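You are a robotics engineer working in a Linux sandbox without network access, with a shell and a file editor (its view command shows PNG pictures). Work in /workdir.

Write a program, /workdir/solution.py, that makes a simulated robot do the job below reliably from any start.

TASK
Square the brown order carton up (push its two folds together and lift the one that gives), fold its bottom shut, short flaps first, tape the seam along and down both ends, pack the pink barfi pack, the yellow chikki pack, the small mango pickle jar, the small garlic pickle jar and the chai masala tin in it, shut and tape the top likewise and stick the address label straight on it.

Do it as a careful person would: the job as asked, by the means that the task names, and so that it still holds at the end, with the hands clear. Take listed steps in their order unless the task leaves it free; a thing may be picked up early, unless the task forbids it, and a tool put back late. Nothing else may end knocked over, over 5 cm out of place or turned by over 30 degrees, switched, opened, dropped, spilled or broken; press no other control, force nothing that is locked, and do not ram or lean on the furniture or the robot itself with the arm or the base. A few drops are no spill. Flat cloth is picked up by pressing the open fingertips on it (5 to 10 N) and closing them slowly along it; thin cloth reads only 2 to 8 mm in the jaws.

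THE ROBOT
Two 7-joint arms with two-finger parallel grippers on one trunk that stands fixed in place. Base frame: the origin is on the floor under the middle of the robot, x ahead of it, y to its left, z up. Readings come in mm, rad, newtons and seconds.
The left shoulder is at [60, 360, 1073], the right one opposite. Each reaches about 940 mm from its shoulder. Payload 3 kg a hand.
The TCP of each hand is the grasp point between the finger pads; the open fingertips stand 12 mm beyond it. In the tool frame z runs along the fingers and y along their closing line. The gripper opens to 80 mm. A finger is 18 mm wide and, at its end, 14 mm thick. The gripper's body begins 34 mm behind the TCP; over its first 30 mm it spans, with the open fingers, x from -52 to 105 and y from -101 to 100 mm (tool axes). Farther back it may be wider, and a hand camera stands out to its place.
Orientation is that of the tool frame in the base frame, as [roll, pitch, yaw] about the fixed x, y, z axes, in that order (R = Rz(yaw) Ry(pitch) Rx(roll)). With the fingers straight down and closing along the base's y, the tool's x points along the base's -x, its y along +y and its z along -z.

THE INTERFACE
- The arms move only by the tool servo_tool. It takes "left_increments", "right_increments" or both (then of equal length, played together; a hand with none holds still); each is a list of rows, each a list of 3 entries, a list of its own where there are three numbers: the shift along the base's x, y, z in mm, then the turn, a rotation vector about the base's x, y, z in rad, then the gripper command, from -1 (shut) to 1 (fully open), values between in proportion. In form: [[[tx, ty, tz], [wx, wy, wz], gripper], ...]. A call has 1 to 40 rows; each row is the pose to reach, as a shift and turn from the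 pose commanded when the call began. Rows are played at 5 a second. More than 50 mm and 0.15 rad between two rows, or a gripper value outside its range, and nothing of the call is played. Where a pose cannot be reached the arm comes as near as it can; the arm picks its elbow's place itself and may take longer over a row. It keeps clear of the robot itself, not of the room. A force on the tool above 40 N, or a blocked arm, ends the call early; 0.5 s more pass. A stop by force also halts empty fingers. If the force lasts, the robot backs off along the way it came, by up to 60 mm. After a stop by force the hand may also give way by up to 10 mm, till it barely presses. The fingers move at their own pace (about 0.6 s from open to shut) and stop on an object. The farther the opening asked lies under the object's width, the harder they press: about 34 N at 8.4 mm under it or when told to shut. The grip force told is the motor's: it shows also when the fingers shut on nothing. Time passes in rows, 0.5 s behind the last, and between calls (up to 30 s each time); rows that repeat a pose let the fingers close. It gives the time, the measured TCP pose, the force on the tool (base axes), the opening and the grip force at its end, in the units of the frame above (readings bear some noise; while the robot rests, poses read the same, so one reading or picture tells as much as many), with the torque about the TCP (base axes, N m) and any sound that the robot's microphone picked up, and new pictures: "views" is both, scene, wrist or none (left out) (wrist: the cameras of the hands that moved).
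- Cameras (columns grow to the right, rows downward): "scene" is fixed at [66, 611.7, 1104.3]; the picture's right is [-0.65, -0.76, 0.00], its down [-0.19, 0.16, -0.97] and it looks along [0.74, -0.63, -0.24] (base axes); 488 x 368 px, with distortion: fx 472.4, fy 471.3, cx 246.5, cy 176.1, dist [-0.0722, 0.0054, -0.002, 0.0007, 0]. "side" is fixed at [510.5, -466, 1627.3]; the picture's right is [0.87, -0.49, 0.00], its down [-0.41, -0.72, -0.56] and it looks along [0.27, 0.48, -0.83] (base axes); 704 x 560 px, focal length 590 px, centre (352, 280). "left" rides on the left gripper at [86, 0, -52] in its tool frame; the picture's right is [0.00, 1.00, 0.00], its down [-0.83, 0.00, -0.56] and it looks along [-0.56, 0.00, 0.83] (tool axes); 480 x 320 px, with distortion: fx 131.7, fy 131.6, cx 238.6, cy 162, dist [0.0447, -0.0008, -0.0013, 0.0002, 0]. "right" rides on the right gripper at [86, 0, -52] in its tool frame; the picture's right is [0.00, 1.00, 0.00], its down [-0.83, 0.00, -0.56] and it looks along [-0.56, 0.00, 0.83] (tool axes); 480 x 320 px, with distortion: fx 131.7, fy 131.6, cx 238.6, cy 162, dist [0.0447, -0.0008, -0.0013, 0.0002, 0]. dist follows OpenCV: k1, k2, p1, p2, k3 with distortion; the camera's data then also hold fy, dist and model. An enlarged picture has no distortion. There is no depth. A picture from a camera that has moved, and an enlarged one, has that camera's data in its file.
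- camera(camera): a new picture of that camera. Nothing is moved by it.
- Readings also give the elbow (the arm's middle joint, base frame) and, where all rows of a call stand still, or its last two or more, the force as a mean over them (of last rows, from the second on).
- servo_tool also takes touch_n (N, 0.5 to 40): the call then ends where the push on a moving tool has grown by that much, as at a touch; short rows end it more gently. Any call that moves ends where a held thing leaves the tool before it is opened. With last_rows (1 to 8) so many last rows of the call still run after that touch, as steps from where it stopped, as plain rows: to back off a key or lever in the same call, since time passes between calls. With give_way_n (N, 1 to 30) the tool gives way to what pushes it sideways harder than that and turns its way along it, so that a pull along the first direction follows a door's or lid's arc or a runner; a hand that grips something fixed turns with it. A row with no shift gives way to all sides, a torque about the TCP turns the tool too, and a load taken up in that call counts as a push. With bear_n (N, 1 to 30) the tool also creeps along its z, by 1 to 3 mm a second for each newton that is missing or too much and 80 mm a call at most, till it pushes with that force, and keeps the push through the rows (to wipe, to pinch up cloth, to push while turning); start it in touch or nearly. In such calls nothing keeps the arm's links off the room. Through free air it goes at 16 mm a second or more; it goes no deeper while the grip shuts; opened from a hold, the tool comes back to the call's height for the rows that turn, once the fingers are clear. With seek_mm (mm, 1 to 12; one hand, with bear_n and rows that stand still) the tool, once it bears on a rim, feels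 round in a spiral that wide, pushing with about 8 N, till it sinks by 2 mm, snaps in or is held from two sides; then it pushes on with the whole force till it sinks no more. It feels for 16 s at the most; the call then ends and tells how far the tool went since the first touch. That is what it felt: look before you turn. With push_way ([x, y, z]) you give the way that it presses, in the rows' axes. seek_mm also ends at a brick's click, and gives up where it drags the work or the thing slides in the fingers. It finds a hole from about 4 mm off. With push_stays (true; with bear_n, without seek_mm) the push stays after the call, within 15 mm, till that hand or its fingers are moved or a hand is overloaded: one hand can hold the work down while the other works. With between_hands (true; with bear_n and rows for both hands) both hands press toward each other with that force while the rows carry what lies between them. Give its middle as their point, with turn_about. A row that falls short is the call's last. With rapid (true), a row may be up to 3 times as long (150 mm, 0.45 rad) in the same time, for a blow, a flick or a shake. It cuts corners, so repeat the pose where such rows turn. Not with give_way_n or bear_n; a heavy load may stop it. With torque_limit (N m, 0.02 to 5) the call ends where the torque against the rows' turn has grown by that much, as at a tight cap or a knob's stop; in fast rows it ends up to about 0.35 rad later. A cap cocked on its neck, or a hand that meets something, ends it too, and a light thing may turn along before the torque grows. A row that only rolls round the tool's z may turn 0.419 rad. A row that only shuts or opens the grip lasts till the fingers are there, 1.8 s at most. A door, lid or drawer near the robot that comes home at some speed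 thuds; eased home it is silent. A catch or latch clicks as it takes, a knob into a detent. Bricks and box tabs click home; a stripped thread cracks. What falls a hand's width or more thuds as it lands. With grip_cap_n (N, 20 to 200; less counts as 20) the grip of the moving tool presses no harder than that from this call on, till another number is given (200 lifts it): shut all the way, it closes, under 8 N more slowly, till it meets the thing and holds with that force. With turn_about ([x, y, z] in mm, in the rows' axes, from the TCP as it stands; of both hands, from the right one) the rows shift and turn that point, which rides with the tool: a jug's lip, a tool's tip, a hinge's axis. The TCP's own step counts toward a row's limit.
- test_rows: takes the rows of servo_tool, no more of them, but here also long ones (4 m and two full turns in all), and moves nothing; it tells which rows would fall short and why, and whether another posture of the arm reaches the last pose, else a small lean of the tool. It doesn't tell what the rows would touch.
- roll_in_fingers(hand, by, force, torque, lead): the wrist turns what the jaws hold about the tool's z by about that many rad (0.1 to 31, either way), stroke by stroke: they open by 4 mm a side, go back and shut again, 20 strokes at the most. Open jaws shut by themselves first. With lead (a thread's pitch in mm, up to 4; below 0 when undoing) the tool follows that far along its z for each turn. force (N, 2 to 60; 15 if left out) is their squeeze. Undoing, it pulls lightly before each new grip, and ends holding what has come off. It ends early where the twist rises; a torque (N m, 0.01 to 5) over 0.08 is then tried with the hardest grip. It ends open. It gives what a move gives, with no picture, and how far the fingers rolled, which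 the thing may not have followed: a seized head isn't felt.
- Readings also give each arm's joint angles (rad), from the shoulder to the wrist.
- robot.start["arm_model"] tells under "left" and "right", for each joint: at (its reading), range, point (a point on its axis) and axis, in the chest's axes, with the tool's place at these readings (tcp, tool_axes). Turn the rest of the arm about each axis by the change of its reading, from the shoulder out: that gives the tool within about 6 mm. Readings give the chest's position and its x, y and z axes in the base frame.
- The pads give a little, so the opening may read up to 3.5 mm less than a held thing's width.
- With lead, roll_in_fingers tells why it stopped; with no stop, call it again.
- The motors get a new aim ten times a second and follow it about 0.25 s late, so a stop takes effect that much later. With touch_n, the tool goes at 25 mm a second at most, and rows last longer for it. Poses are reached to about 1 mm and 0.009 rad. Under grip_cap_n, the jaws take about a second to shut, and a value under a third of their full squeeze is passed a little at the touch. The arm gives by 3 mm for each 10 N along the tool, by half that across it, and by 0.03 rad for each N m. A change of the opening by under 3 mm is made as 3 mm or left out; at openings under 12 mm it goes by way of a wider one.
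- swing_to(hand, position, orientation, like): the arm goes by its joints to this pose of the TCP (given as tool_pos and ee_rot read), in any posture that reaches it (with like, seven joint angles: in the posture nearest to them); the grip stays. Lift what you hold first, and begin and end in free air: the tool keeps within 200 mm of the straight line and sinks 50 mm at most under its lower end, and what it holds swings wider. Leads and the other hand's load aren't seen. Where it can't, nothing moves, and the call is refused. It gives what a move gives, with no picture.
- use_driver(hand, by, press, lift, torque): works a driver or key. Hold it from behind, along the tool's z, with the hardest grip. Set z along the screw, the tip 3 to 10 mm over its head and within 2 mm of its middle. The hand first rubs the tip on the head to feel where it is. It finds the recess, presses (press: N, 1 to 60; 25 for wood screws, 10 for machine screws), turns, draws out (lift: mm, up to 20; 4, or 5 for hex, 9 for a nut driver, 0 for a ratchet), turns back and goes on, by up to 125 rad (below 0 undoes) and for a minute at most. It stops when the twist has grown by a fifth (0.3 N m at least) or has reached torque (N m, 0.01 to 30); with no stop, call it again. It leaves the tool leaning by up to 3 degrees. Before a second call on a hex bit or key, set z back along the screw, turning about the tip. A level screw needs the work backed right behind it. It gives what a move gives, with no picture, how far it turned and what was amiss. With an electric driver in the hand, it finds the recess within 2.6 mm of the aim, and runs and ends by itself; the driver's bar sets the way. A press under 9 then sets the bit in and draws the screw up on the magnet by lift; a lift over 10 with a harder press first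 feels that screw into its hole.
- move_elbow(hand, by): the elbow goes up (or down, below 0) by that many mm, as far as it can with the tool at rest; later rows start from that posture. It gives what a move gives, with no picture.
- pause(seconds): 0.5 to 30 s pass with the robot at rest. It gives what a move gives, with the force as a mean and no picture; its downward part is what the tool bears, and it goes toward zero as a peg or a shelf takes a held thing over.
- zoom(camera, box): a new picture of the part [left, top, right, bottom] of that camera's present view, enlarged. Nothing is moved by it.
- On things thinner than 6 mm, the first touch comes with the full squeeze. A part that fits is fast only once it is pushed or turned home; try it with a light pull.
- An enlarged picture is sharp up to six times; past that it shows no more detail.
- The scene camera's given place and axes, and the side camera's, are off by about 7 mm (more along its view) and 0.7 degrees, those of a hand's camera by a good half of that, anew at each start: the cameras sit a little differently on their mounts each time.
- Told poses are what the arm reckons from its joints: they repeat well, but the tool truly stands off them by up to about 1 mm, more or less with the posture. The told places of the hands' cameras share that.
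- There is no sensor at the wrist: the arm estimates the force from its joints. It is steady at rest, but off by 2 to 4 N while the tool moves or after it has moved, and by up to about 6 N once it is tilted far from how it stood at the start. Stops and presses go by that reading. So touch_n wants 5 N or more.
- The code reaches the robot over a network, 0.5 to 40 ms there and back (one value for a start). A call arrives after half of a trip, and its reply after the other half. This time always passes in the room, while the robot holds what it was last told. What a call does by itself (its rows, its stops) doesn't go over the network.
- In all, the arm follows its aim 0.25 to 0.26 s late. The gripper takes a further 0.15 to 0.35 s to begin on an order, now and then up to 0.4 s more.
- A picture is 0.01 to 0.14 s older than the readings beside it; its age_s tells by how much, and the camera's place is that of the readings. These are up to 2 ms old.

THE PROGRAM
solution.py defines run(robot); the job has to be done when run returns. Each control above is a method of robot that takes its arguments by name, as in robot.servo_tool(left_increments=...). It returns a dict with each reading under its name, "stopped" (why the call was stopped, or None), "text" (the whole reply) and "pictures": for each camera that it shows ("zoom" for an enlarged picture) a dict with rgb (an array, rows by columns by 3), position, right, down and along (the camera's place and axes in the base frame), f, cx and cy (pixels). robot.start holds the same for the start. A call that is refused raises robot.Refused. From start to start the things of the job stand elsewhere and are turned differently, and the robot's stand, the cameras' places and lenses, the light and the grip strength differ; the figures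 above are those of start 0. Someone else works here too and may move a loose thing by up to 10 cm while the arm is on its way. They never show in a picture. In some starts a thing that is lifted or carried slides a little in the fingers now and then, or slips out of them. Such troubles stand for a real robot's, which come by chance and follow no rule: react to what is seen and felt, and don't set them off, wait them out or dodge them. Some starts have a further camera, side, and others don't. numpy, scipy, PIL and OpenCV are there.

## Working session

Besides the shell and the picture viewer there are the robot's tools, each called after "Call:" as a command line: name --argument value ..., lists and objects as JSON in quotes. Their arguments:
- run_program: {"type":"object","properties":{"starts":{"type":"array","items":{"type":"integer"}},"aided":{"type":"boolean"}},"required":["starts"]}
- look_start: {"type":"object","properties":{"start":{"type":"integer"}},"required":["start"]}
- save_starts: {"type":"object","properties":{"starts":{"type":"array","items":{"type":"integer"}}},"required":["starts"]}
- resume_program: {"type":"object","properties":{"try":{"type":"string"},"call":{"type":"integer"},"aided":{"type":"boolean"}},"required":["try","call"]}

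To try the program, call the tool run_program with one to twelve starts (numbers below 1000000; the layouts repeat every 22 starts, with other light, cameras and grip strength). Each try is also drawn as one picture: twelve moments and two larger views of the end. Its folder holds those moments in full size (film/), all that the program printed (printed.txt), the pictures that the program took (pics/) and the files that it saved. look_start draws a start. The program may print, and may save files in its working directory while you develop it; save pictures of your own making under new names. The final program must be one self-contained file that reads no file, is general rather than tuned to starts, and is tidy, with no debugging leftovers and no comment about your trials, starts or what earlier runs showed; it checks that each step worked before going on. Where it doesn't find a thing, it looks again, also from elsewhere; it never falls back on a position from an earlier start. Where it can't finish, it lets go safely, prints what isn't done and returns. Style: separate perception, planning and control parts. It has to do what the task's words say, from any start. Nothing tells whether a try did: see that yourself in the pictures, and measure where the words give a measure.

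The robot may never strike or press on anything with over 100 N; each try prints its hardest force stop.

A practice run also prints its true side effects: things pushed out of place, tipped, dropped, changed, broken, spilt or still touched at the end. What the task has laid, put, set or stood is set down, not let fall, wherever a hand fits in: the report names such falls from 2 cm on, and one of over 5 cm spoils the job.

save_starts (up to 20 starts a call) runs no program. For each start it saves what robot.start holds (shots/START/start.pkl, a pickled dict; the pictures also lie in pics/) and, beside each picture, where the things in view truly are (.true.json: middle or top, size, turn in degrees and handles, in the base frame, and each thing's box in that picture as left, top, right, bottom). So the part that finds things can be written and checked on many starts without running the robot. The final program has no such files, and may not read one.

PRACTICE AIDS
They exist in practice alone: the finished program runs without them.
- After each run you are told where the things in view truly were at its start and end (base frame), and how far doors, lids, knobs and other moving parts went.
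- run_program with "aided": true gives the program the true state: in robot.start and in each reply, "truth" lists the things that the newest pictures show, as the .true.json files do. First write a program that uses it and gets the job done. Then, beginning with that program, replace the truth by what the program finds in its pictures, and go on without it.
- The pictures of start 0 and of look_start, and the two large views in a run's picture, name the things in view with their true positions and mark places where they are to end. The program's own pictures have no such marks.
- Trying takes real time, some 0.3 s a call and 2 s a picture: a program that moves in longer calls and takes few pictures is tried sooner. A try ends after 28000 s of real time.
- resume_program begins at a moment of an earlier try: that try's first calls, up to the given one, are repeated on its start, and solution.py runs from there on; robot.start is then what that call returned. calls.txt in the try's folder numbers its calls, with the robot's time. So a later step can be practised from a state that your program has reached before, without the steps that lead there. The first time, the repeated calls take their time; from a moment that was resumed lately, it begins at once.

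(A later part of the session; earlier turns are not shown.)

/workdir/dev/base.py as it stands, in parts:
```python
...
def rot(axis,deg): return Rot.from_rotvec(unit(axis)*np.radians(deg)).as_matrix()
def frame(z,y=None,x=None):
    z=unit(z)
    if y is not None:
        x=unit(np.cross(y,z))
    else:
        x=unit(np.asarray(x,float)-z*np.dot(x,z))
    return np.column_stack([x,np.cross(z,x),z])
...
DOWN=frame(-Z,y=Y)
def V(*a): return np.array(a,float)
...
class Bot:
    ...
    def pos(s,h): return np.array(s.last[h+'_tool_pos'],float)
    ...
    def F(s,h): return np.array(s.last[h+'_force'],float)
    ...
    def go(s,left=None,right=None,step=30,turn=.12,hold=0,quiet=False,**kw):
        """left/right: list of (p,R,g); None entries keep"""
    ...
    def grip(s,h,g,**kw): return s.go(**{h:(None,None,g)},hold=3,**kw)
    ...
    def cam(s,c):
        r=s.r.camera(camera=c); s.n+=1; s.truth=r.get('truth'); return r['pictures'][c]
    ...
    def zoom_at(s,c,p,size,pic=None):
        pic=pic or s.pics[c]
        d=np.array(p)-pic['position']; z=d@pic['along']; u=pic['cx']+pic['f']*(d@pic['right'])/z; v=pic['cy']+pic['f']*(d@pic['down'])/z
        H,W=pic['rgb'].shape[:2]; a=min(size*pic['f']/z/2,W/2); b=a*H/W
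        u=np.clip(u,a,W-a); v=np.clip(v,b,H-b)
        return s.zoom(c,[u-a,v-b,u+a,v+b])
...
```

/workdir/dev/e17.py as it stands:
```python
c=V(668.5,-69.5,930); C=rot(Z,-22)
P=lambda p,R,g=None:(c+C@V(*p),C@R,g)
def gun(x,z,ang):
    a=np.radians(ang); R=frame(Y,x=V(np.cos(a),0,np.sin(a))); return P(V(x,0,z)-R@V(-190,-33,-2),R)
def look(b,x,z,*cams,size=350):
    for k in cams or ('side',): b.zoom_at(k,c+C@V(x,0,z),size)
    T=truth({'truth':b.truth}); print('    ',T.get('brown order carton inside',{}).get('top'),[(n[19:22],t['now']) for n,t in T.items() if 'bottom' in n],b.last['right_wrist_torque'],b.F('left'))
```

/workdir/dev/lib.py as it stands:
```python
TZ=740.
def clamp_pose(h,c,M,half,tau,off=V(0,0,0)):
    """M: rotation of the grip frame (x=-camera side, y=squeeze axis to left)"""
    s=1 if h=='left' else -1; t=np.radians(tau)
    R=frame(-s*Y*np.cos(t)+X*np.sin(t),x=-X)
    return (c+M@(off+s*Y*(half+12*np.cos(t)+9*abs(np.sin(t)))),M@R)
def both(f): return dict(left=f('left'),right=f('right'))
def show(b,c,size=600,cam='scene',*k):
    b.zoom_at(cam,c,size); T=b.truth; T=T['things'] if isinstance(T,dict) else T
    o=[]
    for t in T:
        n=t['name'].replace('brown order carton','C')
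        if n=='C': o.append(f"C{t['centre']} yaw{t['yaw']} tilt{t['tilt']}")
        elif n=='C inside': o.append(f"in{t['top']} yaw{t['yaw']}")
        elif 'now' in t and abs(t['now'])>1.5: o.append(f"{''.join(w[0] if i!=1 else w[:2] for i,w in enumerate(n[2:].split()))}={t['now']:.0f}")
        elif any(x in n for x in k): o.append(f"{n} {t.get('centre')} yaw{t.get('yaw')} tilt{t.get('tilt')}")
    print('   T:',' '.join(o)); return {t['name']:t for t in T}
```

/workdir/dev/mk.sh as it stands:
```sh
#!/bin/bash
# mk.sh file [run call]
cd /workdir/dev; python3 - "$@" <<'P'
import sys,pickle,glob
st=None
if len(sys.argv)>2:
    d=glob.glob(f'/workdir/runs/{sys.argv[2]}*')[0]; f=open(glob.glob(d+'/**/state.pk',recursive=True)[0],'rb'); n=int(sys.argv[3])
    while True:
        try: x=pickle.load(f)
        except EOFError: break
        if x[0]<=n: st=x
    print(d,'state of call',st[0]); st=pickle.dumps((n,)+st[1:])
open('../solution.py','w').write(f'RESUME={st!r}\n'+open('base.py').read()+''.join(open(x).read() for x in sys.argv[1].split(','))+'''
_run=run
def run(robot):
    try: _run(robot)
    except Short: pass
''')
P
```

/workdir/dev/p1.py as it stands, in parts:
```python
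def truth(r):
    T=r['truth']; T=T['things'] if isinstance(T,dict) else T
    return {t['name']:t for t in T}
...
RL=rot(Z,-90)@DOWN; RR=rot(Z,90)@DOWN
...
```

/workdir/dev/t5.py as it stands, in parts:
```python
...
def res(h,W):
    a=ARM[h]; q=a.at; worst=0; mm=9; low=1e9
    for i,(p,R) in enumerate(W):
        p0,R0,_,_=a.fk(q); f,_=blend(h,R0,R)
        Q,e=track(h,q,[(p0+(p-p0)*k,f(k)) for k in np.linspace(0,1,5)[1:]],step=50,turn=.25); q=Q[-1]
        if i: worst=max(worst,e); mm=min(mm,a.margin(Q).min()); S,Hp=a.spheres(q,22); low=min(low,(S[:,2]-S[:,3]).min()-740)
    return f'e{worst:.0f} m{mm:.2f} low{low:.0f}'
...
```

Call:
resume_program --try "044_start0" --call 135 --aided true

```text
start 0: the program ran to its end; ended at 372 s after 17 calls; force stops 0; side effects: order tape gun is still touched; picture: runs/055_start0/film.png
truly, at the start (base frame, mm): brown order carton middle [666.0, 41.0, 742.0], turned -91.0 degrees; pink barfi pack middle [820.0, 323.0, 758.0], turned 4.0 degrees; brown order carton inside top [622.0, 42.0, 828.0], turned -91.0 degrees; yellow chikki pack middle [874.0, 240.0, 755.0], turned 12.0 degrees; small mango pickle jar middle [638.0, 236.0, 761.0], turned -77.0 degrees; small garlic pickle jar middle [715.0, 328.0, 761.0], turned -95.0 degrees; chai masala tin middle [759.0, 214.0, 761.0], turned -94.0 degrees; address label middle [885.0, -272.0, 815.0], turned -120.0 degrees; brown order carton back bottom flap middle [569.0, -127.0, 752.0], turned to 0.0 degrees (shut 90.0, open 0.0); brown order carton right bottom flap middle [572.0, -162.0, 745.0], turned to -0.0 degrees (shut 90.0, open 0.0); brown order carton back wall middle [663.0, -129.0, 752.0], turned to 178.0 degrees (shut 90.0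, open 0.0); brown order carton front bottom flap middle [573.0, 43.0, 742.0], turned to 0.0 degrees (shut 90.0, open 0.0); brown order carton right wall middle [662.0, -164.0, 745.0], turned to 2.0 degrees (shut 90.0, open 0.0); brown order carton left bottom flap middle [577.0, 78.0, 749.0], turned to 0.0 degrees (shut 90.0, open 0.0); brown order carton left wall middle [667.0, 76.0, 749.0], turned to 2.0 degrees (shut 90.0, open 0.0); brown order carton back top flap middle [757.0, -131.0, 752.0], turned to 0.0 degrees (shut 90.0, open 0.0)
truly, at the end (base frame, mm): pink barfi pack middle [820.0, 323.0, 758.0], turned 4.0 degrees; brown order carton inside top [315.0, -16.0, 38.0], turned -132.0 degrees; yellow chikki pack middle [874.0, 240.0, 755.0], turned 12.0 degrees; small mango pickle jar middle [638.0, 236.0, 761.0], turned -77.0 degrees; small garlic pickle jar middle [715.0, 328.0, 761.0], turned -95.0 degrees; chai masala tin middle [759.0, 214.0, 761.0], turned -93.0 degrees; address label middle [885.0, -272.0, 815.0], turned -120.0 degrees; red tape gun middle [518.0, -9.0, 1071.0], turned -22.0 degrees; leaflet middle [1056.0, 48.0, 873.0], turned -91.0 degrees; label feeder middle [907.0, -285.0, 777.0], turned -120.0 degrees
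truly, parts that move: brown order carton back bottom flap turns from 90 (shut) to 0 (open) degrees: 0 at the start, 0 to 90.3 on the way, 90.3 at the end; brown order carton right bottom flap turns from 90 (shut) to 0 (open) degrees: -0 at the start, -0 to 116.6 on the way, 90 at the end; brown order carton back wall turns from 90 (shut) to 0 (open) degrees: 178 at the start, 45 to 178 on the way, 90 at the end; brown order carton front bottom flap turns from 90 (shut) to 0 (open) degrees: 0 at the start, -0.8 to 90.3 on the way, 90.3 at the end; brown order carton right wall turns from 90 (shut) to 0 (open) degrees: 2 at the start, 2 to 135 on the way, 90.2 at the end; brown order carton left bottom flap turns from 90 (shut) to 0 (open) degrees: 0 at the start, 0 to 108.2 on the way, 90 at the end; brown order carton left wall turns from 90 (shut) to 0 (open) degrees: 2 at the start, 2 to 135 on the way, 90 at the end; brown order carton back top flap turns from 90 (shut) to 0 (open) degrees: 0 at the start, -3.1 to 1.2 on the way, -0.3 at the end
#136 t=330 l [617.3 -47.8 941. ] e[ 0.2 -1.   2. ] a0.3 F[-7.   4.5 26.2] w78.7  
(140, -55, 85) [139.4   0.3 -55.8] F [ 1.6  0.2 -6.2] Ty 0.28 w 21.9 
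(135, -55, 85) [136.   -0.4 -56.1] F [ 3.7  0.6 -5.8] Ty -0.21 w 21.9 
(132, -55, 85) [135.7  -0.2 -55.8] F [ 4.6  0.  -5.4] Ty -0.40 w 21.9 
(129, -55, 85) [135.2  -0.6 -56.6] F [ 6.6  0.4 -5.1] Ty -0.58 w 21.9 
(126, -55, 85) [133.1  -0.8 -56. ] F [ 6.9  0.1 -5.8] Ty -0.67 w 22.1 
(126, -40, 85) [132.   -1.1 -42. ] F [ 6.3  0.7 -6.7] Ty -0.67 w 22.3 heard: rip
(126, -25, 85) [131.8  -1.1 -26.8] F [ 5.6  1.1 -7. ] Ty -0.64 w 22.3 heard: rip
(126, -10, 85) [131.8  -1.2 -11.5] F [ 6.   0.5 -6.4] Ty -0.72 w 22.3 heard: rip
(110, 8, 85) [117.7   0.2   8.8] F [ 8.7 -0.4 -0.6] Ty -0.96 w 22.8 heard: rip
(30, 8, 85) [44.1 -1.5  8.4] F [9.7 0.1 0.7] Ty -1.52 w 31.7 
(-115, 8, 130) [-116.2   -0.4    7.8] F [ 1.  -0.8 -7.1] Ty 0.53 w 21.9
```

```bash
cd /workdir; python3 dev/mont.py - 2 500 -2:
```

```text
/workdir/runs/055_start0 2
```

View /tmp/a.png

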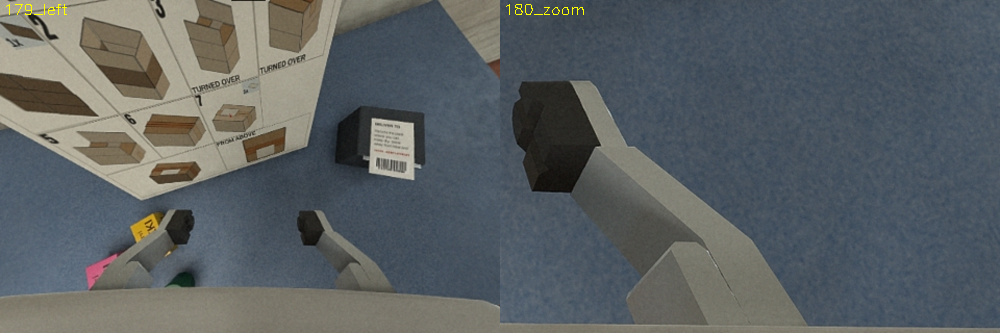

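```bash
cd /workdir/dev; cat > t6.py <<'E'
exec(open('/workdir/dev/t5.py').read().split("for cx,cy")[0])
for cx,cy,psi in[(675,-50,-15),(675,-70,-22),(675,-50,-30),(675,-90,-30),(690,-70,-38),(690,-70,-45),(700,-100,-60)]:
    C=rot(Z,psi); c=V(cx,cy,0); o=[]
    for top in(930,847):
        G=lambda x,z,a:(lambda g:(c+C@g[0],C@g[1]))(gun((x,0,top+z),a))
        ok=None
        for a in(90,80,70,60,50,40):
            r=res('right',[(V(650,-350,1100),DOWN),G(100,60,110),G(145,-55,a),G(132,-55,a),G(132,10,a)])
            if not r.startswith('e0'): break
            ok=a
        o.append(f'min{ok} '+res('right',[(V(650,-350,1100),DOWN),G(100,60,110),G(20,10,90),G(-115,10,130),G(-132,0,155),G(-132,-75,155),G(-132,-75,130)]))
    print(cx,cy,psi,' | '.join(o))
E
python3 t6.py
cat > e24.py <<'E'
def run(robot):
    b=Bot(robot)
    def rep(tag):
        x=C.T@(b.pos('right')+b.R('right')@V(-190,-33,-2)-c); t=b.last['text']
        print(tag,x,'F',C.T@b.F('right'),'Ty %.2f'%(C.T@b.last['right_wrist_torque'])[1],'w',b.last['right_width'],t[t.find('heard'):][:30] if 'heard' in t else '')
    def mv(*W,step=5,hold=2,**kw): b.nosync=True; b.go(right=[gun(*w) for w in W],step=step,hold=hold,quiet=True,**kw); rep(W[-1]); b.nosync=False
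    b.go(left=(None,None,1),hold=6,bear_n=25,push_stays=True)
    b.go(right=[gun(150,40,85),gun(144,-55,70)],quiet=True)
    for x in(140,130,124): mv((x,-55,70),step=3)
    for z in(-40,-25,-10): mv((124,z,70))
    mv((127,-4,70),(133,4,72),(131,12,75),(123,15,80),(116,14,85))
    mv((116,9,85),step=3); mv((116,7.5,85),step=3)
    mv((35,7.5,85),step=8)
    if b.last['right_width']>23: return
    l=b.cmd['left'][0]
    b.go(left=[(l+V(0,0,20),),P((-90,60,60),DOWN),P((-70,200,100),DOWN)],step=15,quiet=True)
    mv((0,6,115),(-115,5,120),step=8)
    R=rot(Z,-20)@rot(Y,-45)@rot(Z,-180)@DOWN
    b.go(left=[(V(720,150,1050),RL),(V(870,30,980),R)],quiet=True); p=b.cam('left'); b.zoom_at('left',V(783,-117,890),200,p)
    b.go(left=[(V(720,150,1050),RL),P((60,45,50),RL),P((60,45,14),RL)],step=25,quiet=True)
    b.go(left=(None,None,1),hold=6,bear_n=25,push_stays=True)
    mv((-122,7,130),(-131,5,140),(-136,-2,155),(-134,-8,160))
    mv((-128,-10,160),step=3)
    for z in(-30,-50,-75): mv((-128,z,160))
    look(b,-120,-30,'scene',size=250)
    for a in(145,140,135,130):
        mv((-130,-75,a))
        if 'snap' in b.last['text']: break
    mv((-170,-75,150),(-190,-20,160),step=10); look(b,-120,-30,'scene',size=250)
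E
./mk.sh lib.py,p1.py,e17.py,e24.py 044 135
```

```text
675 -50 -15 min70 e0 m0.33 low179 | min80 e0 m0.36 low96
675 -70 -22 min70 e0 m0.24 low179 | min70 e0 m0.25 low96
675 -50 -30 min70 e11 m0.00 low179 | min70 e1 m0.00 low96
675 -90 -30 min70 e0 m0.03 low179 | min70 e0 m0.05 low96
690 -70 -38 min70 e57 m0.00 low178 | min70 e9 m0.00 low96
690 -70 -45 min70 e96 m0.00 low120 | min70 e40 m0.00 low66
700 -100 -60 min70 e81 m0.00 low171 | min70 e55 m0.00 low49
/workdir/runs/044_start0 state of call 134
```

Call:
resume_program --try "044_start0" --call 135 --aided true

```text
start 0: the program ran to its end; ended at 409 s after 31 calls; force stops 0; side effects: order tape gun is still touched; picture: runs/056_start0/film.png
truly, at the start (base frame, mm): brown order carton middle [666.0, 41.0, 742.0], turned -91.0 degrees; pink barfi pack middle [820.0, 323.0, 758.0], turned 4.0 degrees; brown order carton inside top [622.0, 42.0, 828.0], turned -91.0 degrees; yellow chikki pack middle [874.0, 240.0, 755.0], turned 12.0 degrees; small mango pickle jar middle [638.0, 236.0, 761.0], turned -77.0 degrees; small garlic pickle jar middle [715.0, 328.0, 761.0], turned -95.0 degrees; chai masala tin middle [759.0, 214.0, 761.0], turned -94.0 degrees; address label middle [885.0, -272.0, 815.0], turned -120.0 degrees; brown order carton back bottom flap middle [569.0, -127.0, 752.0], turned to 0.0 degrees (shut 90.0, open 0.0); brown order carton right bottom flap middle [572.0, -162.0, 745.0], turned to -0.0 degrees (shut 90.0, open 0.0); brown order carton back wall middle [663.0, -129.0, 752.0], turned to 178.0 degrees (shut 90.0, open 0.0); brown order carton front bottom flap middle [573.0, 43.0, 742.0], turned to 0.0 degrees (shut 90.0, open 0.0); brown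 order carton right wall middle [662.0, -164.0, 745.0], turned to 2.0 degrees (shut 90.0, open 0.0); brown order carton left bottom flap middle [577.0, 78.0, 749.0], turned to 0.0 degrees (shut 90.0, open 0.0); brown order carton left wall middle [667.0, 76.0, 749.0], turned to 2.0 degrees (shut 90.0, open 0.0); brown order carton back top flap middle [757.0, -131.0, 752.0], turned to 0.0 degrees (shut 90.0, open 0.0)
truly, at the end (base frame, mm): brown order carton middle [646.0, -156.0, 876.0], turned -22.0 degrees; pink barfi pack middle [820.0, 323.0, 758.0], turned 4.0 degrees; brown order carton inside top [679.0, -76.0, 921.0], turned -22.0 degrees; yellow chikki pack middle [874.0, 240.0, 755.0], turned 12.0 degrees; small mango pickle jar middle [638.0, 236.0, 761.0], turned -77.0 degrees; small garlic pickle jar middle [715.0, 328.0, 761.0], turned -95.0 degrees; chai masala tin middle [759.0, 214.0, 761.0], turned -93.0 degrees; address label middle [885.0, -272.0, 815.0], turned -120.0 degrees; brown order carton back bottom flap middle [696.0, -35.0, 927.0], turned to 90.2 degrees (shut 90.0, open 0.0); brown order carton right bottom flap middle [752.0, -106.0, 923.0], turned to 90.0 degrees (shut 90.0, open 0.0); red tape gun middle [385.0, 44.0, 1008.0], turned -25.0 degrees; brown order carton back wall middle [712.0, 5.0, 876.0], turned to 90.0 degrees (shut 90.0, open 0.0); brown order carton front bottom flap middle [663.0, -116.0, 927.0], turned to 90.3 degrees (shut 90.0, open 0.0); brown order carton right wall middle [792.0, -122.0, 876.0], turned to 90.0 degrees (shut 90.0, open 0.0); brown order carton left bottom flap middle [606.0, -46.0, 923.0], turned to 90.0 degrees (shut 90.0, open 0.0); brown order carton back top flap middle [712.0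, 5.0, 783.0], turned to 0.1 degrees (shut 90.0, open 0.0)
truly, parts that move: brown order carton back bottom flap turns from 90 (shut) to 0 (open) degrees: 0 at the start, 0 to 90.3 on the way, 90.2 at the end; brown order carton right bottom flap turns from 90 (shut) to 0 (open) degrees: -0 at the start, -0 to 90.1 on the way, 90 at the end; brown order carton back wall turns from 90 (shut) to 0 (open) degrees: 178 at the start, 89.9 to 178 on the way, 90 at the end; brown order carton front bottom flap turns from 90 (shut) to 0 (open) degrees: 0 at the start, 0 to 90.3 on the way, 90.3 at the end; brown order carton right wall turns from 90 (shut) to 0 (open) degrees: 2 at the start, 2 to 90 on the way, 90 at the end; brown order carton left bottom flap turns from 90 (shut) to 0 (open) degrees: 0 at the start, 0 to 90.1 on the way, 90 at the end; brown order carton left wall turns from 90 (shut) to 0 (open) degrees: 2 at the start, 2 to 90.1 on the way, 90 at the end; brown order carton back top flap turns from 90 (shut) to 0 (open) degrees: 0 at the start, 0 to 1.1 on the way, 0.1 at the end
#136 t=330 l [617.3 -47.8 941. ] e[ 0.2 -1.   2. ] a0.3 F[-7.   4.5 26.2] w78.7  
(140, -55, 70) [137.5  -0.3 -54.6] F [ 0.2 -0.2 -6.2] Ty 0.24 w 21.9 
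(130, -55, 70) [135.3  -0.5 -57.2] F [ 5.9  0.3 -6. ] Ty -0.75 w 22.1 
(124, -55, 70) [129.9  -0.9 -57.3] F [ 6.8 -0.4 -5.8] Ty -0.87 w 22.3 
(124, -40, 70) [129.3  -1.3 -42.4] F [ 5.4 -1.  -6. ] Ty -0.75 w 22.5 heard: rip
(124, -25, 70) [129.1  -1.2 -27.7] F [ 6.3  0.5 -6.4] Ty -0.66 w 22.5 heard: rip
(124, -10, 70) [129.1  -1.  -12.2] F [ 5.9  0.6 -6.3] Ty -0.65 w 22.5 heard: rip
(116, 14, 85) [114.1  -0.9  14.5] F [ 0.6 -0.1 -5.7] Ty 0.22 w 21.9 
(116, 9, 85) [113.3  -0.6  12.4] F [0.1 0.1 0.8] Ty 0.44 w 21.9 heard: rip
(116, 7.5, 85) [112.9  -0.4  12.4] F [0.4 0.5 2.8] Ty 0.52 w 21.9 
(35, 7.5, 85) [32.2 -0.4 12.1] F [ 1.9 -1.8  3.6] Ty 0.49 w 21.9 heard: rip, rip
(-115, 5, 120) [-111.9    1.2    9.7] F [-0.1 -1.4  3.9] Ty -0.39 w 22.3 heard: rip, rip, rip, rip
#154 t=382 l [741.2 -54.7 946.8] e[ 1.  -1.8 -1.7] a0.8 F[-0.8 -0.8 -1.7] w80.0 stopped in row 4 (left hand): the arm was blocked; the commanded pose is now the measured  the left forearm leant on something, up to 46 N hardest press of base, trunk or arm so far: 44 N stops so far: 1
(-134, -8, 160) [-133.    -0.9   -3.3] F [ 0.6 -0.2 -6.1] Ty 0.47 w 21.9 
(-128, -10, 160) [-126.8   -0.8   -4.2] F [ 0.  -0.1 -6.5] Ty 0.52 w 21.9 
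(-128, -30, 160) [-126.4   -0.4  -24. ] F [ 0.8 -0.2 -5.1] Ty 0.45 w 21.9 
(-128, -50, 160) [-126.5   -0.4  -44.3] F [-1.2 -0.7 -4.4] Ty 0.57 w 21.9 
(-128, -75, 160) [-127.    -0.7  -69.1] F [-0.5 -0.5 -5.9] Ty 0.64 w 21.9 
     [678.0, -75.0, 921.0] [('bac', 90.2), ('rig', 90.0), ('fro', 90.3), ('lef', 90.0)] [0.43, 0.52, 0.12] [-0.7  0.4 -2.1]
(-130, -75, 145) [-127.1    0.5  -69.8] F [-0.1 -1.7 -6. ] Ty 0.48 w 21.9 
(-130, -75, 140) [-127.2    0.7  -70.5] F [-0.9 -1.5 -6.9] Ty 0.47 w 21.9 
(-130, -75, 135) [-126.4   -0.4  -70.4] F [-0.2 -1.2 -6.7] Ty 0.44 w 21.9 
(-130, -75, 130) [-126.3   -0.9  -70.8] F [-1.6 -1.1 -5. ] Ty 0.42 w 21.9 
(-190, -20, 160) [-188.4   -0.5  -14.5] F [ 1.9 -1.2 -4.7] Ty 0.40 w 21.9 
     [679.0, -76.0, 921.0] [('bac', 90.2), ('rig', 90.0), ('fro', 90.3), ('lef', 90.0)] [0.23, 0.34, 0.15] [-0.8  0.2 -1.6]
```

```bash
cd /workdir; python3 dev/mont.py - 3 500 -3:
```

```text
/workdir/runs/056_start0 3
```

View /tmp/a.png

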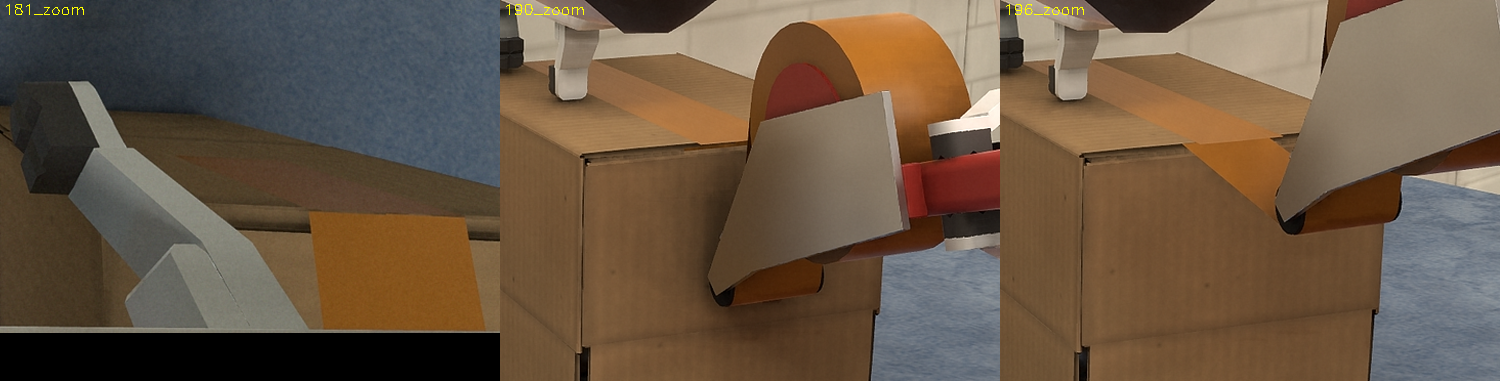

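```bash
cd /workdir/dev; cat > e25.py <<'E'
def run(robot):
    b=Bot(robot)
    def rep(tag):
        x=C.T@(b.pos('right')+b.R('right')@V(-190,-33,-2)-c); t=b.last['text']
        print(tag,x,'F',C.T@b.F('right'),'Ty %.2f'%(C.T@b.last['right_wrist_torque'])[1],'w',b.last['right_width'],t[t.find('heard'):][:30] if 'heard' in t else '')
    def mv(*W,step=5,hold=2,**kw): b.nosync=True; b.go(right=[gun(*w) for w in W],step=step,hold=hold,quiet=True,**kw); rep(W[-1]); b.nosync=False
    R=rot(X,-25)@RL
    b.go(left=[P((20,200,100),R),P((30,60,50),R),P((30,60,17),R)],step=25,quiet=True)
    b.go(left=(None,None,1),hold=6,bear_n=25,push_stays=True,push_way=[0,0,-1]); print(b.last['left_joint angles'],b.last['left_elbow'])
    mv((-122,8,130),(-131,7,140),(-136,0,155),(-135,-12,160))
    for x in(-131,-128): mv((x,-12,160),step=3)
    for z in(-30,-55,-78): mv((-128,z,160))
    look(b,-120,-30,'scene',size=250)
    for a in(145,140,135,130):
        mv((-128,-78,a))
        if 'snap' in b.last['text']: break
    mv((-170,-75,150),(-190,-20,160),step=10); look(b,-120,-30,'scene',size=250)
E
./mk.sh lib.py,p1.py,e17.py,e25.py 056 149
```

```text
/workdir/runs/056_start0 state of call 149
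```

Call:
resume_program --try "056_start0" --call 149 --aided true

```text
start 0: the program ran to its end; ended at 403 s after 15 calls; force stops 0; side effects: order carton back bottom is still touched; order tape gun is still touched; picture: runs/057_start0/film.png
truly, at the start (base frame, mm): brown order carton middle [666.0, 41.0, 742.0], turned -91.0 degrees; pink barfi pack middle [820.0, 323.0, 758.0], turned 4.0 degrees; brown order carton inside top [622.0, 42.0, 828.0], turned -91.0 degrees; yellow chikki pack middle [874.0, 240.0, 755.0], turned 12.0 degrees; small mango pickle jar middle [638.0, 236.0, 761.0], turned -77.0 degrees; small garlic pickle jar middle [715.0, 328.0, 761.0], turned -95.0 degrees; chai masala tin middle [759.0, 214.0, 761.0], turned -94.0 degrees; address label middle [885.0, -272.0, 815.0], turned -120.0 degrees; brown order carton back bottom flap middle [569.0, -127.0, 752.0], turned to 0.0 degrees (shut 90.0, open 0.0); brown order carton right bottom flap middle [572.0, -162.0, 745.0], turned to -0.0 degrees (shut 90.0, open 0.0); brown order carton back wall middle [663.0, -129.0, 752.0], turned to 178.0 degrees (shut 90.0, open 0.0); brown order carton front bottom flap middle [573.0, 43.0, 742.0], turned to 0.0 degrees (shut 90.0, open 0.0); brown order carton right wall middle [662.0, -164.0, 745.0], turned to 2.0 degrees (shut 90.0, open 0.0); brown order carton left bottom flap middle [577.0, 78.0, 749.0], turned to 0.0 degrees (shut 90.0, open 0.0); brown order carton left wall middle [667.0, 76.0, 749.0], turned to 2.0 degrees (shut 90.0, open 0.0); brown order carton back top flap middle [757.0, -131.0, 752.0], turned to 0.0 degrees (shut 90.0, open 0.0)
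truly, at the end (base frame, mm): brown order carton middle [641.0, -150.0, 876.0], turned -22.0 degrees; pink barfi pack middle [820.0, 323.0, 758.0], turned 4.0 degrees; brown order carton inside top [673.0, -70.0, 921.0], turned -22.0 degrees; yellow chikki pack middle [874.0, 240.0, 755.0], turned 12.0 degrees; small mango pickle jar middle [638.0, 236.0, 761.0], turned -77.0 degrees; small garlic pickle jar middle [715.0, 328.0, 761.0], turned -95.0 degrees; chai masala tin middle [759.0, 214.0, 761.0], turned -93.0 degrees; brown order carton back bottom flap middle [688.0, -29.0, 927.0], turned to 90.3 degrees (shut 90.0, open 0.0); red tape gun middle [385.0, 44.0, 1004.0], turned -22.0 degrees; brown order carton back wall middle [704.0, 11.0, 876.0], turned to 89.9 degrees (shut 90.0, open 0.0); brown order carton right bottom flap middle [746.0, -99.0, 923.0], turned to 90.0 degrees (shut 90.0, open 0.0); brown order carton front bottom flap middle [657.0, -110.0, 927.0], turned to 90.2 degrees (shut 90.0, open 0.0); brown order carton left bottom flap middle [599.0, -40.0, 923.0], turned to 90.0 degrees (shut 90.0, open 0.0); brown order carton right wall middle [786.0, -115.0, 876.0], turned to 90.1 degrees (shut 90.0, open 0.0); brown order carton back top flap middle [704.0, 10.0, 783.0], turned to 2.2 degrees (shut 90.0, open 0.0); brown order carton left wall middle [559.0, -24.0, 876.0], turned to 90.1 degrees (shut 90.0, open 0.0)
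truly, parts that move: brown order carton back bottom flap turns from 90 (shut) to 0 (open) degrees: 0 at the start, 0 to 90.3 on the way, 90.3 at the end; brown order carton right bottom flap turns from 90 (shut) to 0 (open) degrees: -0 at the start, -0 to 90 on the way, 90 at the end; brown order carton back wall turns from 90 (shut) to 0 (open) degrees: 178 at the start, 89.9 to 178 on the way, 89.9 at the end; brown order carton front bottom flap turns from 90 (shut) to 0 (open) degrees: 0 at the start, 0 to 90.3 on the way, 90.2 at the end; brown order carton right wall turns from 90 (shut) to 0 (open) degrees: 2 at the start, 2 to 90.1 on the way, 90.1 at the end; brown order carton left bottom flap turns from 90 (shut) to 0 (open) degrees: 0 at the start, 0 to 90 on the way, 90 at the end; brown order carton left wall turns from 90 (shut) to 0 (open) degrees: 2 at the start, 2 to 90.1 on the way, 90.1 at the end; brown order carton back top flap turns from 90 (shut) to 0 (open) degrees: 0 at the start, 0 to 2.3 on the way, 2.2 at the end
#151 t=374 l [719.1 -25.8 943.6] e[ 0.3 -0.7 -3.4] a0.6 F[-7.   3.2 25.5] w80.0  
[0.274, 0.833, 0.251, 1.211, 0.278, 1.098, -1.632] [331.1, 263.1, 1226.9]
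(-135, -12, 160) [-137.1   -1.2  -13.3] F [-1.  -1.3 -4.9] Ty 0.40 w 21.9 
(-131, -12, 160) [-136.1   -0.1  -15.6] F [-5.8 -1.2 -5.6] Ty 0.89 w 21.9 heard: rip
(-128, -12, 160) [-134.9    0.9  -16.3] F [-7.9 -2.3 -5.6] Ty 1.02 w 22.1 
(-128, -30, 160) [-134.2    0.9  -34.8] F [-7.3 -2.  -5.9] Ty 1.14 w 22.1 heard: rip
(-128, -55, 160) [-134.1    0.3  -59.1] F [-5.1 -1.5 -5.8] Ty 0.99 w 22.1 heard: rip
(-128, -78, 160) [-134.2   -0.1  -82.4] F [-4.8 -1.3 -5.9] Ty 0.96 w 22.1 
     [670.0, -70.0, 921.0] [('bac', 90.3), ('rig', 90.0), ('fro', 90.2), ('lef', 90.0)] [0.61, 0.79, 0.23] [-0.2  0.1 23.9]
(-128, -78, 145) [-132.1    0.4  -80.7] F [-2.6 -0.1 -5.5] Ty 0.88 w 22.3 
(-128, -78, 140) [-131.8    0.1  -80. ] F [-4.4 -0.7 -4.5] Ty 0.88 w 22.3 
(-128, -78, 135) [-134.3    1.4  -78.9] F [-9.2 -0.2 -3.9] Ty 0.96 w 22.3 
(-128, -78, 130) [-139.     2.6  -77.8] F [-18.2  -0.8   1.6] Ty 1.15 w 22.3 
(-190, -20, 160) [-191.3    0.3  -20.6] F [ 2.  -0.6 -5.7] Ty 0.47 w 22.3 
     [673.0, -70.0, 921.0] [('bac', 90.3), ('rig', 90.0), ('fro', 90.2), ('lef', 90.0)] [0.42, 0.34, 0.19] [ 3.1 -0.5 24.5]
```

```bash
cd /workdir; python3 dev/mont.py - 2 500 -2:
```

```text
/workdir/runs/057_start0 2
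```

View /tmp/a.png

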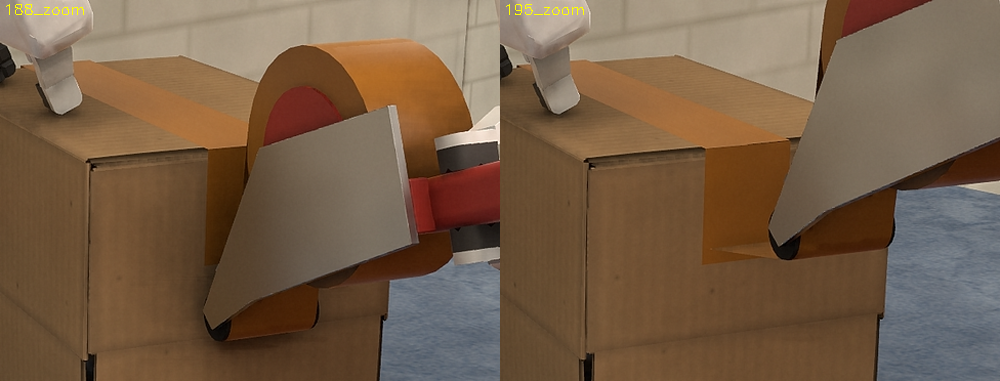

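```bash
cd /workdir/dev; cat > e26.py <<'E'
def run(robot):
    b=Bot(robot)
    def rep(tag):
        x=C.T@(b.pos('right')+b.R('right')@V(-190,-33,-2)-c); t=b.last['text']
        print(tag,x,'F',C.T@b.F('right'),'Ty %.2f'%(C.T@b.last['right_wrist_torque'])[1],'w',b.last['right_width'],t[t.find('heard'):][:30] if 'heard' in t else '')
    def mv(*W,step=5,hold=2,**kw): b.nosync=True; b.go(right=[gun(*w) for w in W],step=step,hold=hold,quiet=True,**kw); rep(W[-1]); b.nosync=False
    mv((-125,-60,160)); look(b,-120,-30,'scene',size=200)
    for a in(145,135,130,125,120,115):
        e=np.radians(270-a); d=max(12,-(11*np.sin(e)+25*np.cos(e)))
        mv((-116-d,-60,a))
        if 'snap' in b.last['text']: break
    mv((-170,-70,150),(-190,-40,160),step=10); look(b,-120,-30,'scene',size=200)
E
./mk.sh lib.py,p1.py,e17.py,e26.py 057 156
```

```text
/workdir/runs/057_start0 state of call 156
```

Call:
resume_program --try "057_start0" --call 156 --aided true

```text
start 0: the program ran to its end; ended at 401 s after 7 calls; force stops 0; side effects: order carton back bottom is still touched; order tape gun is still touched; picture: runs/058_start0/film.png
truly, at the start (base frame, mm): brown order carton middle [666.0, 41.0, 742.0], turned -91.0 degrees; pink barfi pack middle [820.0, 323.0, 758.0], turned 4.0 degrees; brown order carton inside top [622.0, 42.0, 828.0], turned -91.0 degrees; yellow chikki pack middle [874.0, 240.0, 755.0], turned 12.0 degrees; small mango pickle jar middle [638.0, 236.0, 761.0], turned -77.0 degrees; small garlic pickle jar middle [715.0, 328.0, 761.0], turned -95.0 degrees; chai masala tin middle [759.0, 214.0, 761.0], turned -94.0 degrees; address label middle [885.0, -272.0, 815.0], turned -120.0 degrees; brown order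 carton back bottom flap middle [569.0, -127.0, 752.0], turned to 0.0 degrees (shut 90.0, open 0.0); brown order carton right bottom flap middle [572.0, -162.0, 745.0], turned to -0.0 degrees (shut 90.0, open 0.0); brown order carton back wall middle [663.0, -129.0, 752.0], turned to 178.0 degrees (shut 90.0, open 0.0); brown order carton front bottom flap middle [573.0, 43.0, 742.0], turned to 0.0 degrees (shut 90.0, open 0.0); brown order carton right wall middle [662.0, -164.0, 745.0], turned to 2.0 degrees (shut 90.0, open 0.0); brown order carton left bottom flap middle [577.0, 78.0, 749.0], turned to 0.0 degrees (shut 90.0, open 0.0); brown order carton left wall middle [667.0, 76.0, 749.0], turned to 2.0 degrees (shut 90.0, open 0.0); brown order carton back top flap middle [757.0, -131.0, 752.0], turned to 0.0 degrees (shut 90.0, open 0.0)
truly, at the end (base frame, mm): brown order carton middle [638.0, -150.0, 876.0], turned -22.0 degrees; pink barfi pack middle [820.0, 323.0, 758.0], turned 4.0 degrees; brown order carton inside top [671.0, -70.0, 921.0], turned -22.0 degrees; yellow chikki pack middle [874.0, 240.0, 755.0], turned 12.0 degrees; small mango pickle jar middle [638.0, 236.0, 761.0], turned -77.0 degrees; small garlic pickle jar middle [715.0, 328.0, 761.0], turned -95.0 degrees; chai masala tin middle [759.0, 214.0, 761.0], turned -93.0 degrees; address label middle [885.0, -272.0, 815.0], turned -120.0 degrees; brown order carton back bottom flap middle [687.0, -29.0, 927.0], turned to 90.3 degrees (shut 90.0, open 0.0); red tape gun middle [384.0, 44.0, 983.0], turned -22.0 degrees; brown order carton back wall middle [703.0, 11.0, 876.0], turned to 90.0 degrees (shut 90.0, open 0.0); brown order carton front bottom flap middle [654.0, -110.0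, 927.0], turned to 90.2 degrees (shut 90.0, open 0.0); brown order carton left bottom flap middle [598.0, -40.0, 923.0], turned to 90.0 degrees (shut 90.0, open 0.0); brown order carton back top flap middle [702.0, 10.0, 783.0], turned to 1.6 degrees (shut 90.0, open 0.0); brown order carton left wall middle [558.0, -24.0, 876.0], turned to 90.0 degrees (shut 90.0, open 0.0); brown order carton front top flap middle [638.0, -150.0, 783.0], turned to 0.6 degrees (shut 90.0, open 0.0)
truly, parts that move: brown order carton back bottom flap turns from 90 (shut) to 0 (open) degrees: 0 at the start, 0 to 90.3 on the way, 90.3 at the end; brown order carton right bottom flap turns from 90 (shut) to 0 (open) degrees: -0 at the start, -0 to -0 on the way, -0 at the end; brown order carton back wall turns from 90 (shut) to 0 (open) degrees: 178 at the start, 90 to 178 on the way, 90 at the end; brown order carton front bottom flap turns from 90 (shut) to 0 (open) degrees: 0 at the start, 0 to 90.3 on the way, 90.2 at the end; brown order carton right wall turns from 90 (shut) to 0 (open) degrees: 2 at the start, 2 to 2 on the way, 2 at the end; brown order carton left bottom flap turns from 90 (shut) to 0 (open) degrees: 0 at the start, 0 to 90 on the way, 90 at the end; brown order carton left wall turns from 90 (shut) to 0 (open) degrees: 2 at the start, 2 to 90 on the way, 90 at the end; brown order carton back top flap turns from 90 (shut) to 0 (open) degrees: 0 at the start, 0 to 1.6 on the way, 1.6 at the end
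(-125, -60, 160) [-132.2    0.7  -65.2] F [-7.4 -0.8 -5.1] Ty 1.17 w 22.3 
     [670.0, -70.0, 921.0] [('bac', 90.3), ('fro', 90.2), ('lef', 90.0)] [0.63, 1.01, 0.2] [ 0.1 -0.1 23.6]
(-128, -60, 145) [-130.6    0.2  -61.4] F [-1.4 -1.  -5.9] Ty 0.67 w 22.3 
(-128, -60, 135) [-129.5   -1.   -59.9] F [-2.5 -0.5 -4.8] Ty 0.67 w 22.3 
(np.float64(-128.0804473714225), -60, 130) [-131.     0.9  -59.8] F [-4.3 -0.5 -4.6] Ty 0.75 w 22.3 heard: snap
(-190, -40, 160) [-191.6   -1.1  -40.8] F [ 0.6 -0.4 -5.6] Ty 0.48 w 22.3 
     [671.0, -70.0, 921.0] [('bac', 90.3), ('fro', 90.2), ('lef', 90.0)] [0.38, 0.36, 0.14] [-0.3  0.2 24. ]
```

```bash
cd /workdir; python3 dev/mont.py - 2 500 -2:
```

```text
/workdir/runs/058_start0 2
```

View /tmp/a.png

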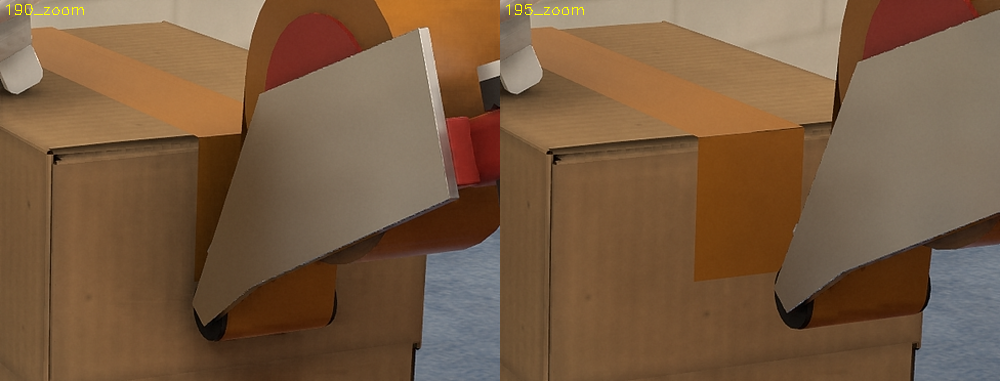

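```bash
cd /workdir/dev; cat > e27.py <<'E'
def lab(u,beta):
    t=np.radians(beta); return frame(u*np.cos(t)-Z*np.sin(t),x=np.cross(u,Z))
def run(robot):
    b=Bot(robot); L=V(885,-272,815); u=rot(Z,-30)@X; R=lab(u,38); z=R[:,2]
    tip=L-u*43+V(0,0,3); p=tip-12*z
    def look(q=tip,s=200):
        pic=b.cam('right'); b.zoom_at('right',q,s,pic); print('   ',[(t['centre'],t['yaw'],t['tilt']) for n,t in truth({'truth':b.truth}).items() if n=='address label'])
    b.go(right=[(V(720,-400,1000),RR,0),(p-z*60+V(0,-40,40),R),(p-z*50,R)],quiet=True); look()
    b.go(right=(p,),step=10,hold=2); look(s=120)
    b.grip('right',-1); look(s=120)
    b.go(right=(p-u*15+V(0,0,10),),step=5,hold=2); look()
    b.go(right=(p-u*25+V(0,0,70),),step=8,hold=2); look(b.pos('right')+u*40)
    b.go(right=(p-u*25+V(0,0,200),),step=15,hold=2); look(b.pos('right')+u*40)
    b.zoom_at('scene',b.pos('right')+u*40,300)
E
./mk.sh lib.py,p1.py,e27.py 050 170
```

```text
/workdir/runs/050_start0 state of call 170
```

Call:
resume_program --try "050_start0" --call 170 --aided true

```text
start 0: the program ran to its end; ended at 417 s after 19 calls; force stops 0; side effects: order label is still touched; picture: runs/059_start0/film.png
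truly, at the start (base frame, mm): brown order carton middle [666.0, 41.0, 742.0], turned -91.0 degrees; pink barfi pack middle [820.0, 323.0, 758.0], turned 4.0 degrees; brown order carton inside top [622.0, 42.0, 828.0], turned -91.0 degrees; yellow chikki pack middle [874.0, 240.0, 755.0], turned 12.0 degrees; small mango pickle jar middle [638.0, 236.0, 761.0], turned -77.0 degrees; small garlic pickle jar middle [715.0, 328.0, 761.0], turned -95.0 degrees; chai masala tin middle [759.0, 214.0, 761.0], turned -94.0 degrees; address label middle [885.0, -272.0, 815.0], turned -120.0 degrees; brown order carton back bottom flap middle [569.0, -127.0, 752.0], turned to 0.0 degrees (shut 90.0, open 0.0); brown order carton right bottom flap middle [572.0, -162.0, 745.0], turned to -0.0 degrees (shut 90.0, open 0.0); brown order carton back wall middle [663.0, -129.0, 752.0], turned to 178.0 degrees (shut 90.0, open 0.0); brown order carton front bottom flap middle [573.0, 43.0, 742.0], turned to 0.0 degrees (shut 90.0, open 0.0); brown order carton right wall middle [662.0, -164.0, 745.0], turned to 2.0 degrees (shut 90.0, open 0.0); brown order carton left bottom flap middle [577.0, 78.0, 749.0], turned to 0.0 degrees (shut 90.0, open 0.0); brown order carton left wall middle [667.0, 76.0, 749.0], turned to 2.0 degrees (shut 90.0, open 0.0); brown order carton back top flap middle [757.0, -131.0, 752.0], turned to 0.0 degrees (shut 90.0, open 0.0)
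truly, at the end (base frame, mm): brown order carton middle [654.0, -110.0, 876.0], turned -15.0 degrees; pink barfi pack middle [820.0, 323.0, 758.0], turned 4.0 degrees; brown order carton inside top [677.0, -26.0, 921.0], turned -15.0 degrees; yellow chikki pack middle [874.0, 240.0, 755.0], turned 12.0 degrees; small mango pickle jar middle [638.0, 236.0, 761.0], turned -77.0 degrees; small garlic pickle jar middle [715.0, 328.0, 761.0], turned -95.0 degrees; chai masala tin middle [759.0, 214.0, 761.0], turned -93.0 degrees; address label middle [854.0, -254.0, 982.0], turned -120.0 degrees; brown order carton back bottom flap middle [688.0, 16.0, 927.0], turned to 90.3 degrees (shut 90.0, open 0.0); brown order carton right bottom flap middle [753.0, -46.0, 923.0], turned to 90.0 degrees (shut 90.0, open 0.0); brown order carton back wall middle [699.0, 58.0, 876.0], turned to 90.0 degrees (shut 90.0, open 0.0); brown order carton right wall middle [794.0, -57.0, 876.0], turned to 90.0 degrees (shut 90.0, open 0.0); brown order carton front bottom flap middle [665.0, -68.0, 927.0], turned to 90.1 degrees (shut 90.0, open 0.0); label feeder middle [908.0, -285.0, 777.0], turned -120.0 degrees; brown order carton left bottom flap middle [601.0, -5.0, 923.0], turned to 90.0 degrees (shut 90.0, open 0.0); brown order carton right top flap middle [794.0, -58.0, 787.0], turned to 0.0 degrees (shut 90.0, open 0.0)
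truly, parts that move: brown order carton back bottom flap turns from 90 (shut) to 0 (open) degrees: 0 at the start, 0 to 90.3 on the way, 90.3 at the end; brown order carton right bottom flap turns from 90 (shut) to 0 (open) degrees: -0 at the start, -0 to 90 on the way, 90 at the end; brown order carton back wall turns from 90 (shut) to 0 (open) degrees: 178 at the start, 90 to 178 on the way, 90 at the end; brown order carton front bottom flap turns from 90 (shut) to 0 (open) degrees: 0 at the start, 0 to 90.1 on the way, 90.1 at the end; brown order carton right wall turns from 90 (shut) to 0 (open) degrees: 2 at the start, 2 to 90 on the way, 90 at the end; brown order carton left bottom flap turns from 90 (shut) to 0 (open) degrees: 0 at the start, 0 to 90 on the way, 90 at the end; brown order carton left wall turns from 90 (shut) to 0 (open) degrees: 2 at the start, 2 to 2 on the way, 2 at the end; brown order carton back top flap turns from 90 (shut) to 0 (open) degrees: 0 at the start, 0 to 0.7 on the way, 0.7 at the end
    [([885.0, -272.0, 815.0], -120.0, 0)]
#174 t=408 r [ 839.7 -245.7  824.4] e[ 0.1  0.1 -1. ] a0.5 F[-0.1  0.9 -1.5] w39.8  
    [([885.0, -272.0, 815.0], -120.0, 0)]
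#177 t=410 r [ 839.4 -244.2  835.4] e[-0.2  1.6 10. ] a1.8 F[-6.8  1.2 14.4] w1.2  
    [([887.0, -273.0, 825.0], -121.0, 0)]
#180 t=411 r [ 828.6 -239.   838.8] e[ 2.  -0.7  3.4] a1.2 F[ 1.6 -0.3  4. ] w0.2  
    [([872.0, -264.0, 836.0], -120.0, 36)]
#183 t=414 r [ 817.9 -232.8  895.2] e[-0.   0.5 -0.2] a0.5 F[-1.1  2.4 -2.2] w0.2  
    [([857.0, -256.0, 854.0], -120.0, 45)]
#186 t=417 r [ 817.8 -232.9 1025.8] e[-0.1  0.4  0.4] a0.5 F[ 0.8  2.5 -1. ] w0.2  
    [([854.0, -254.0, 982.0], -120.0, 50)]
```

```bash
cd /workdir; python3 dev/mont.py - 3 480 zoom
```

```text
/workdir/runs/059_start0 7
```

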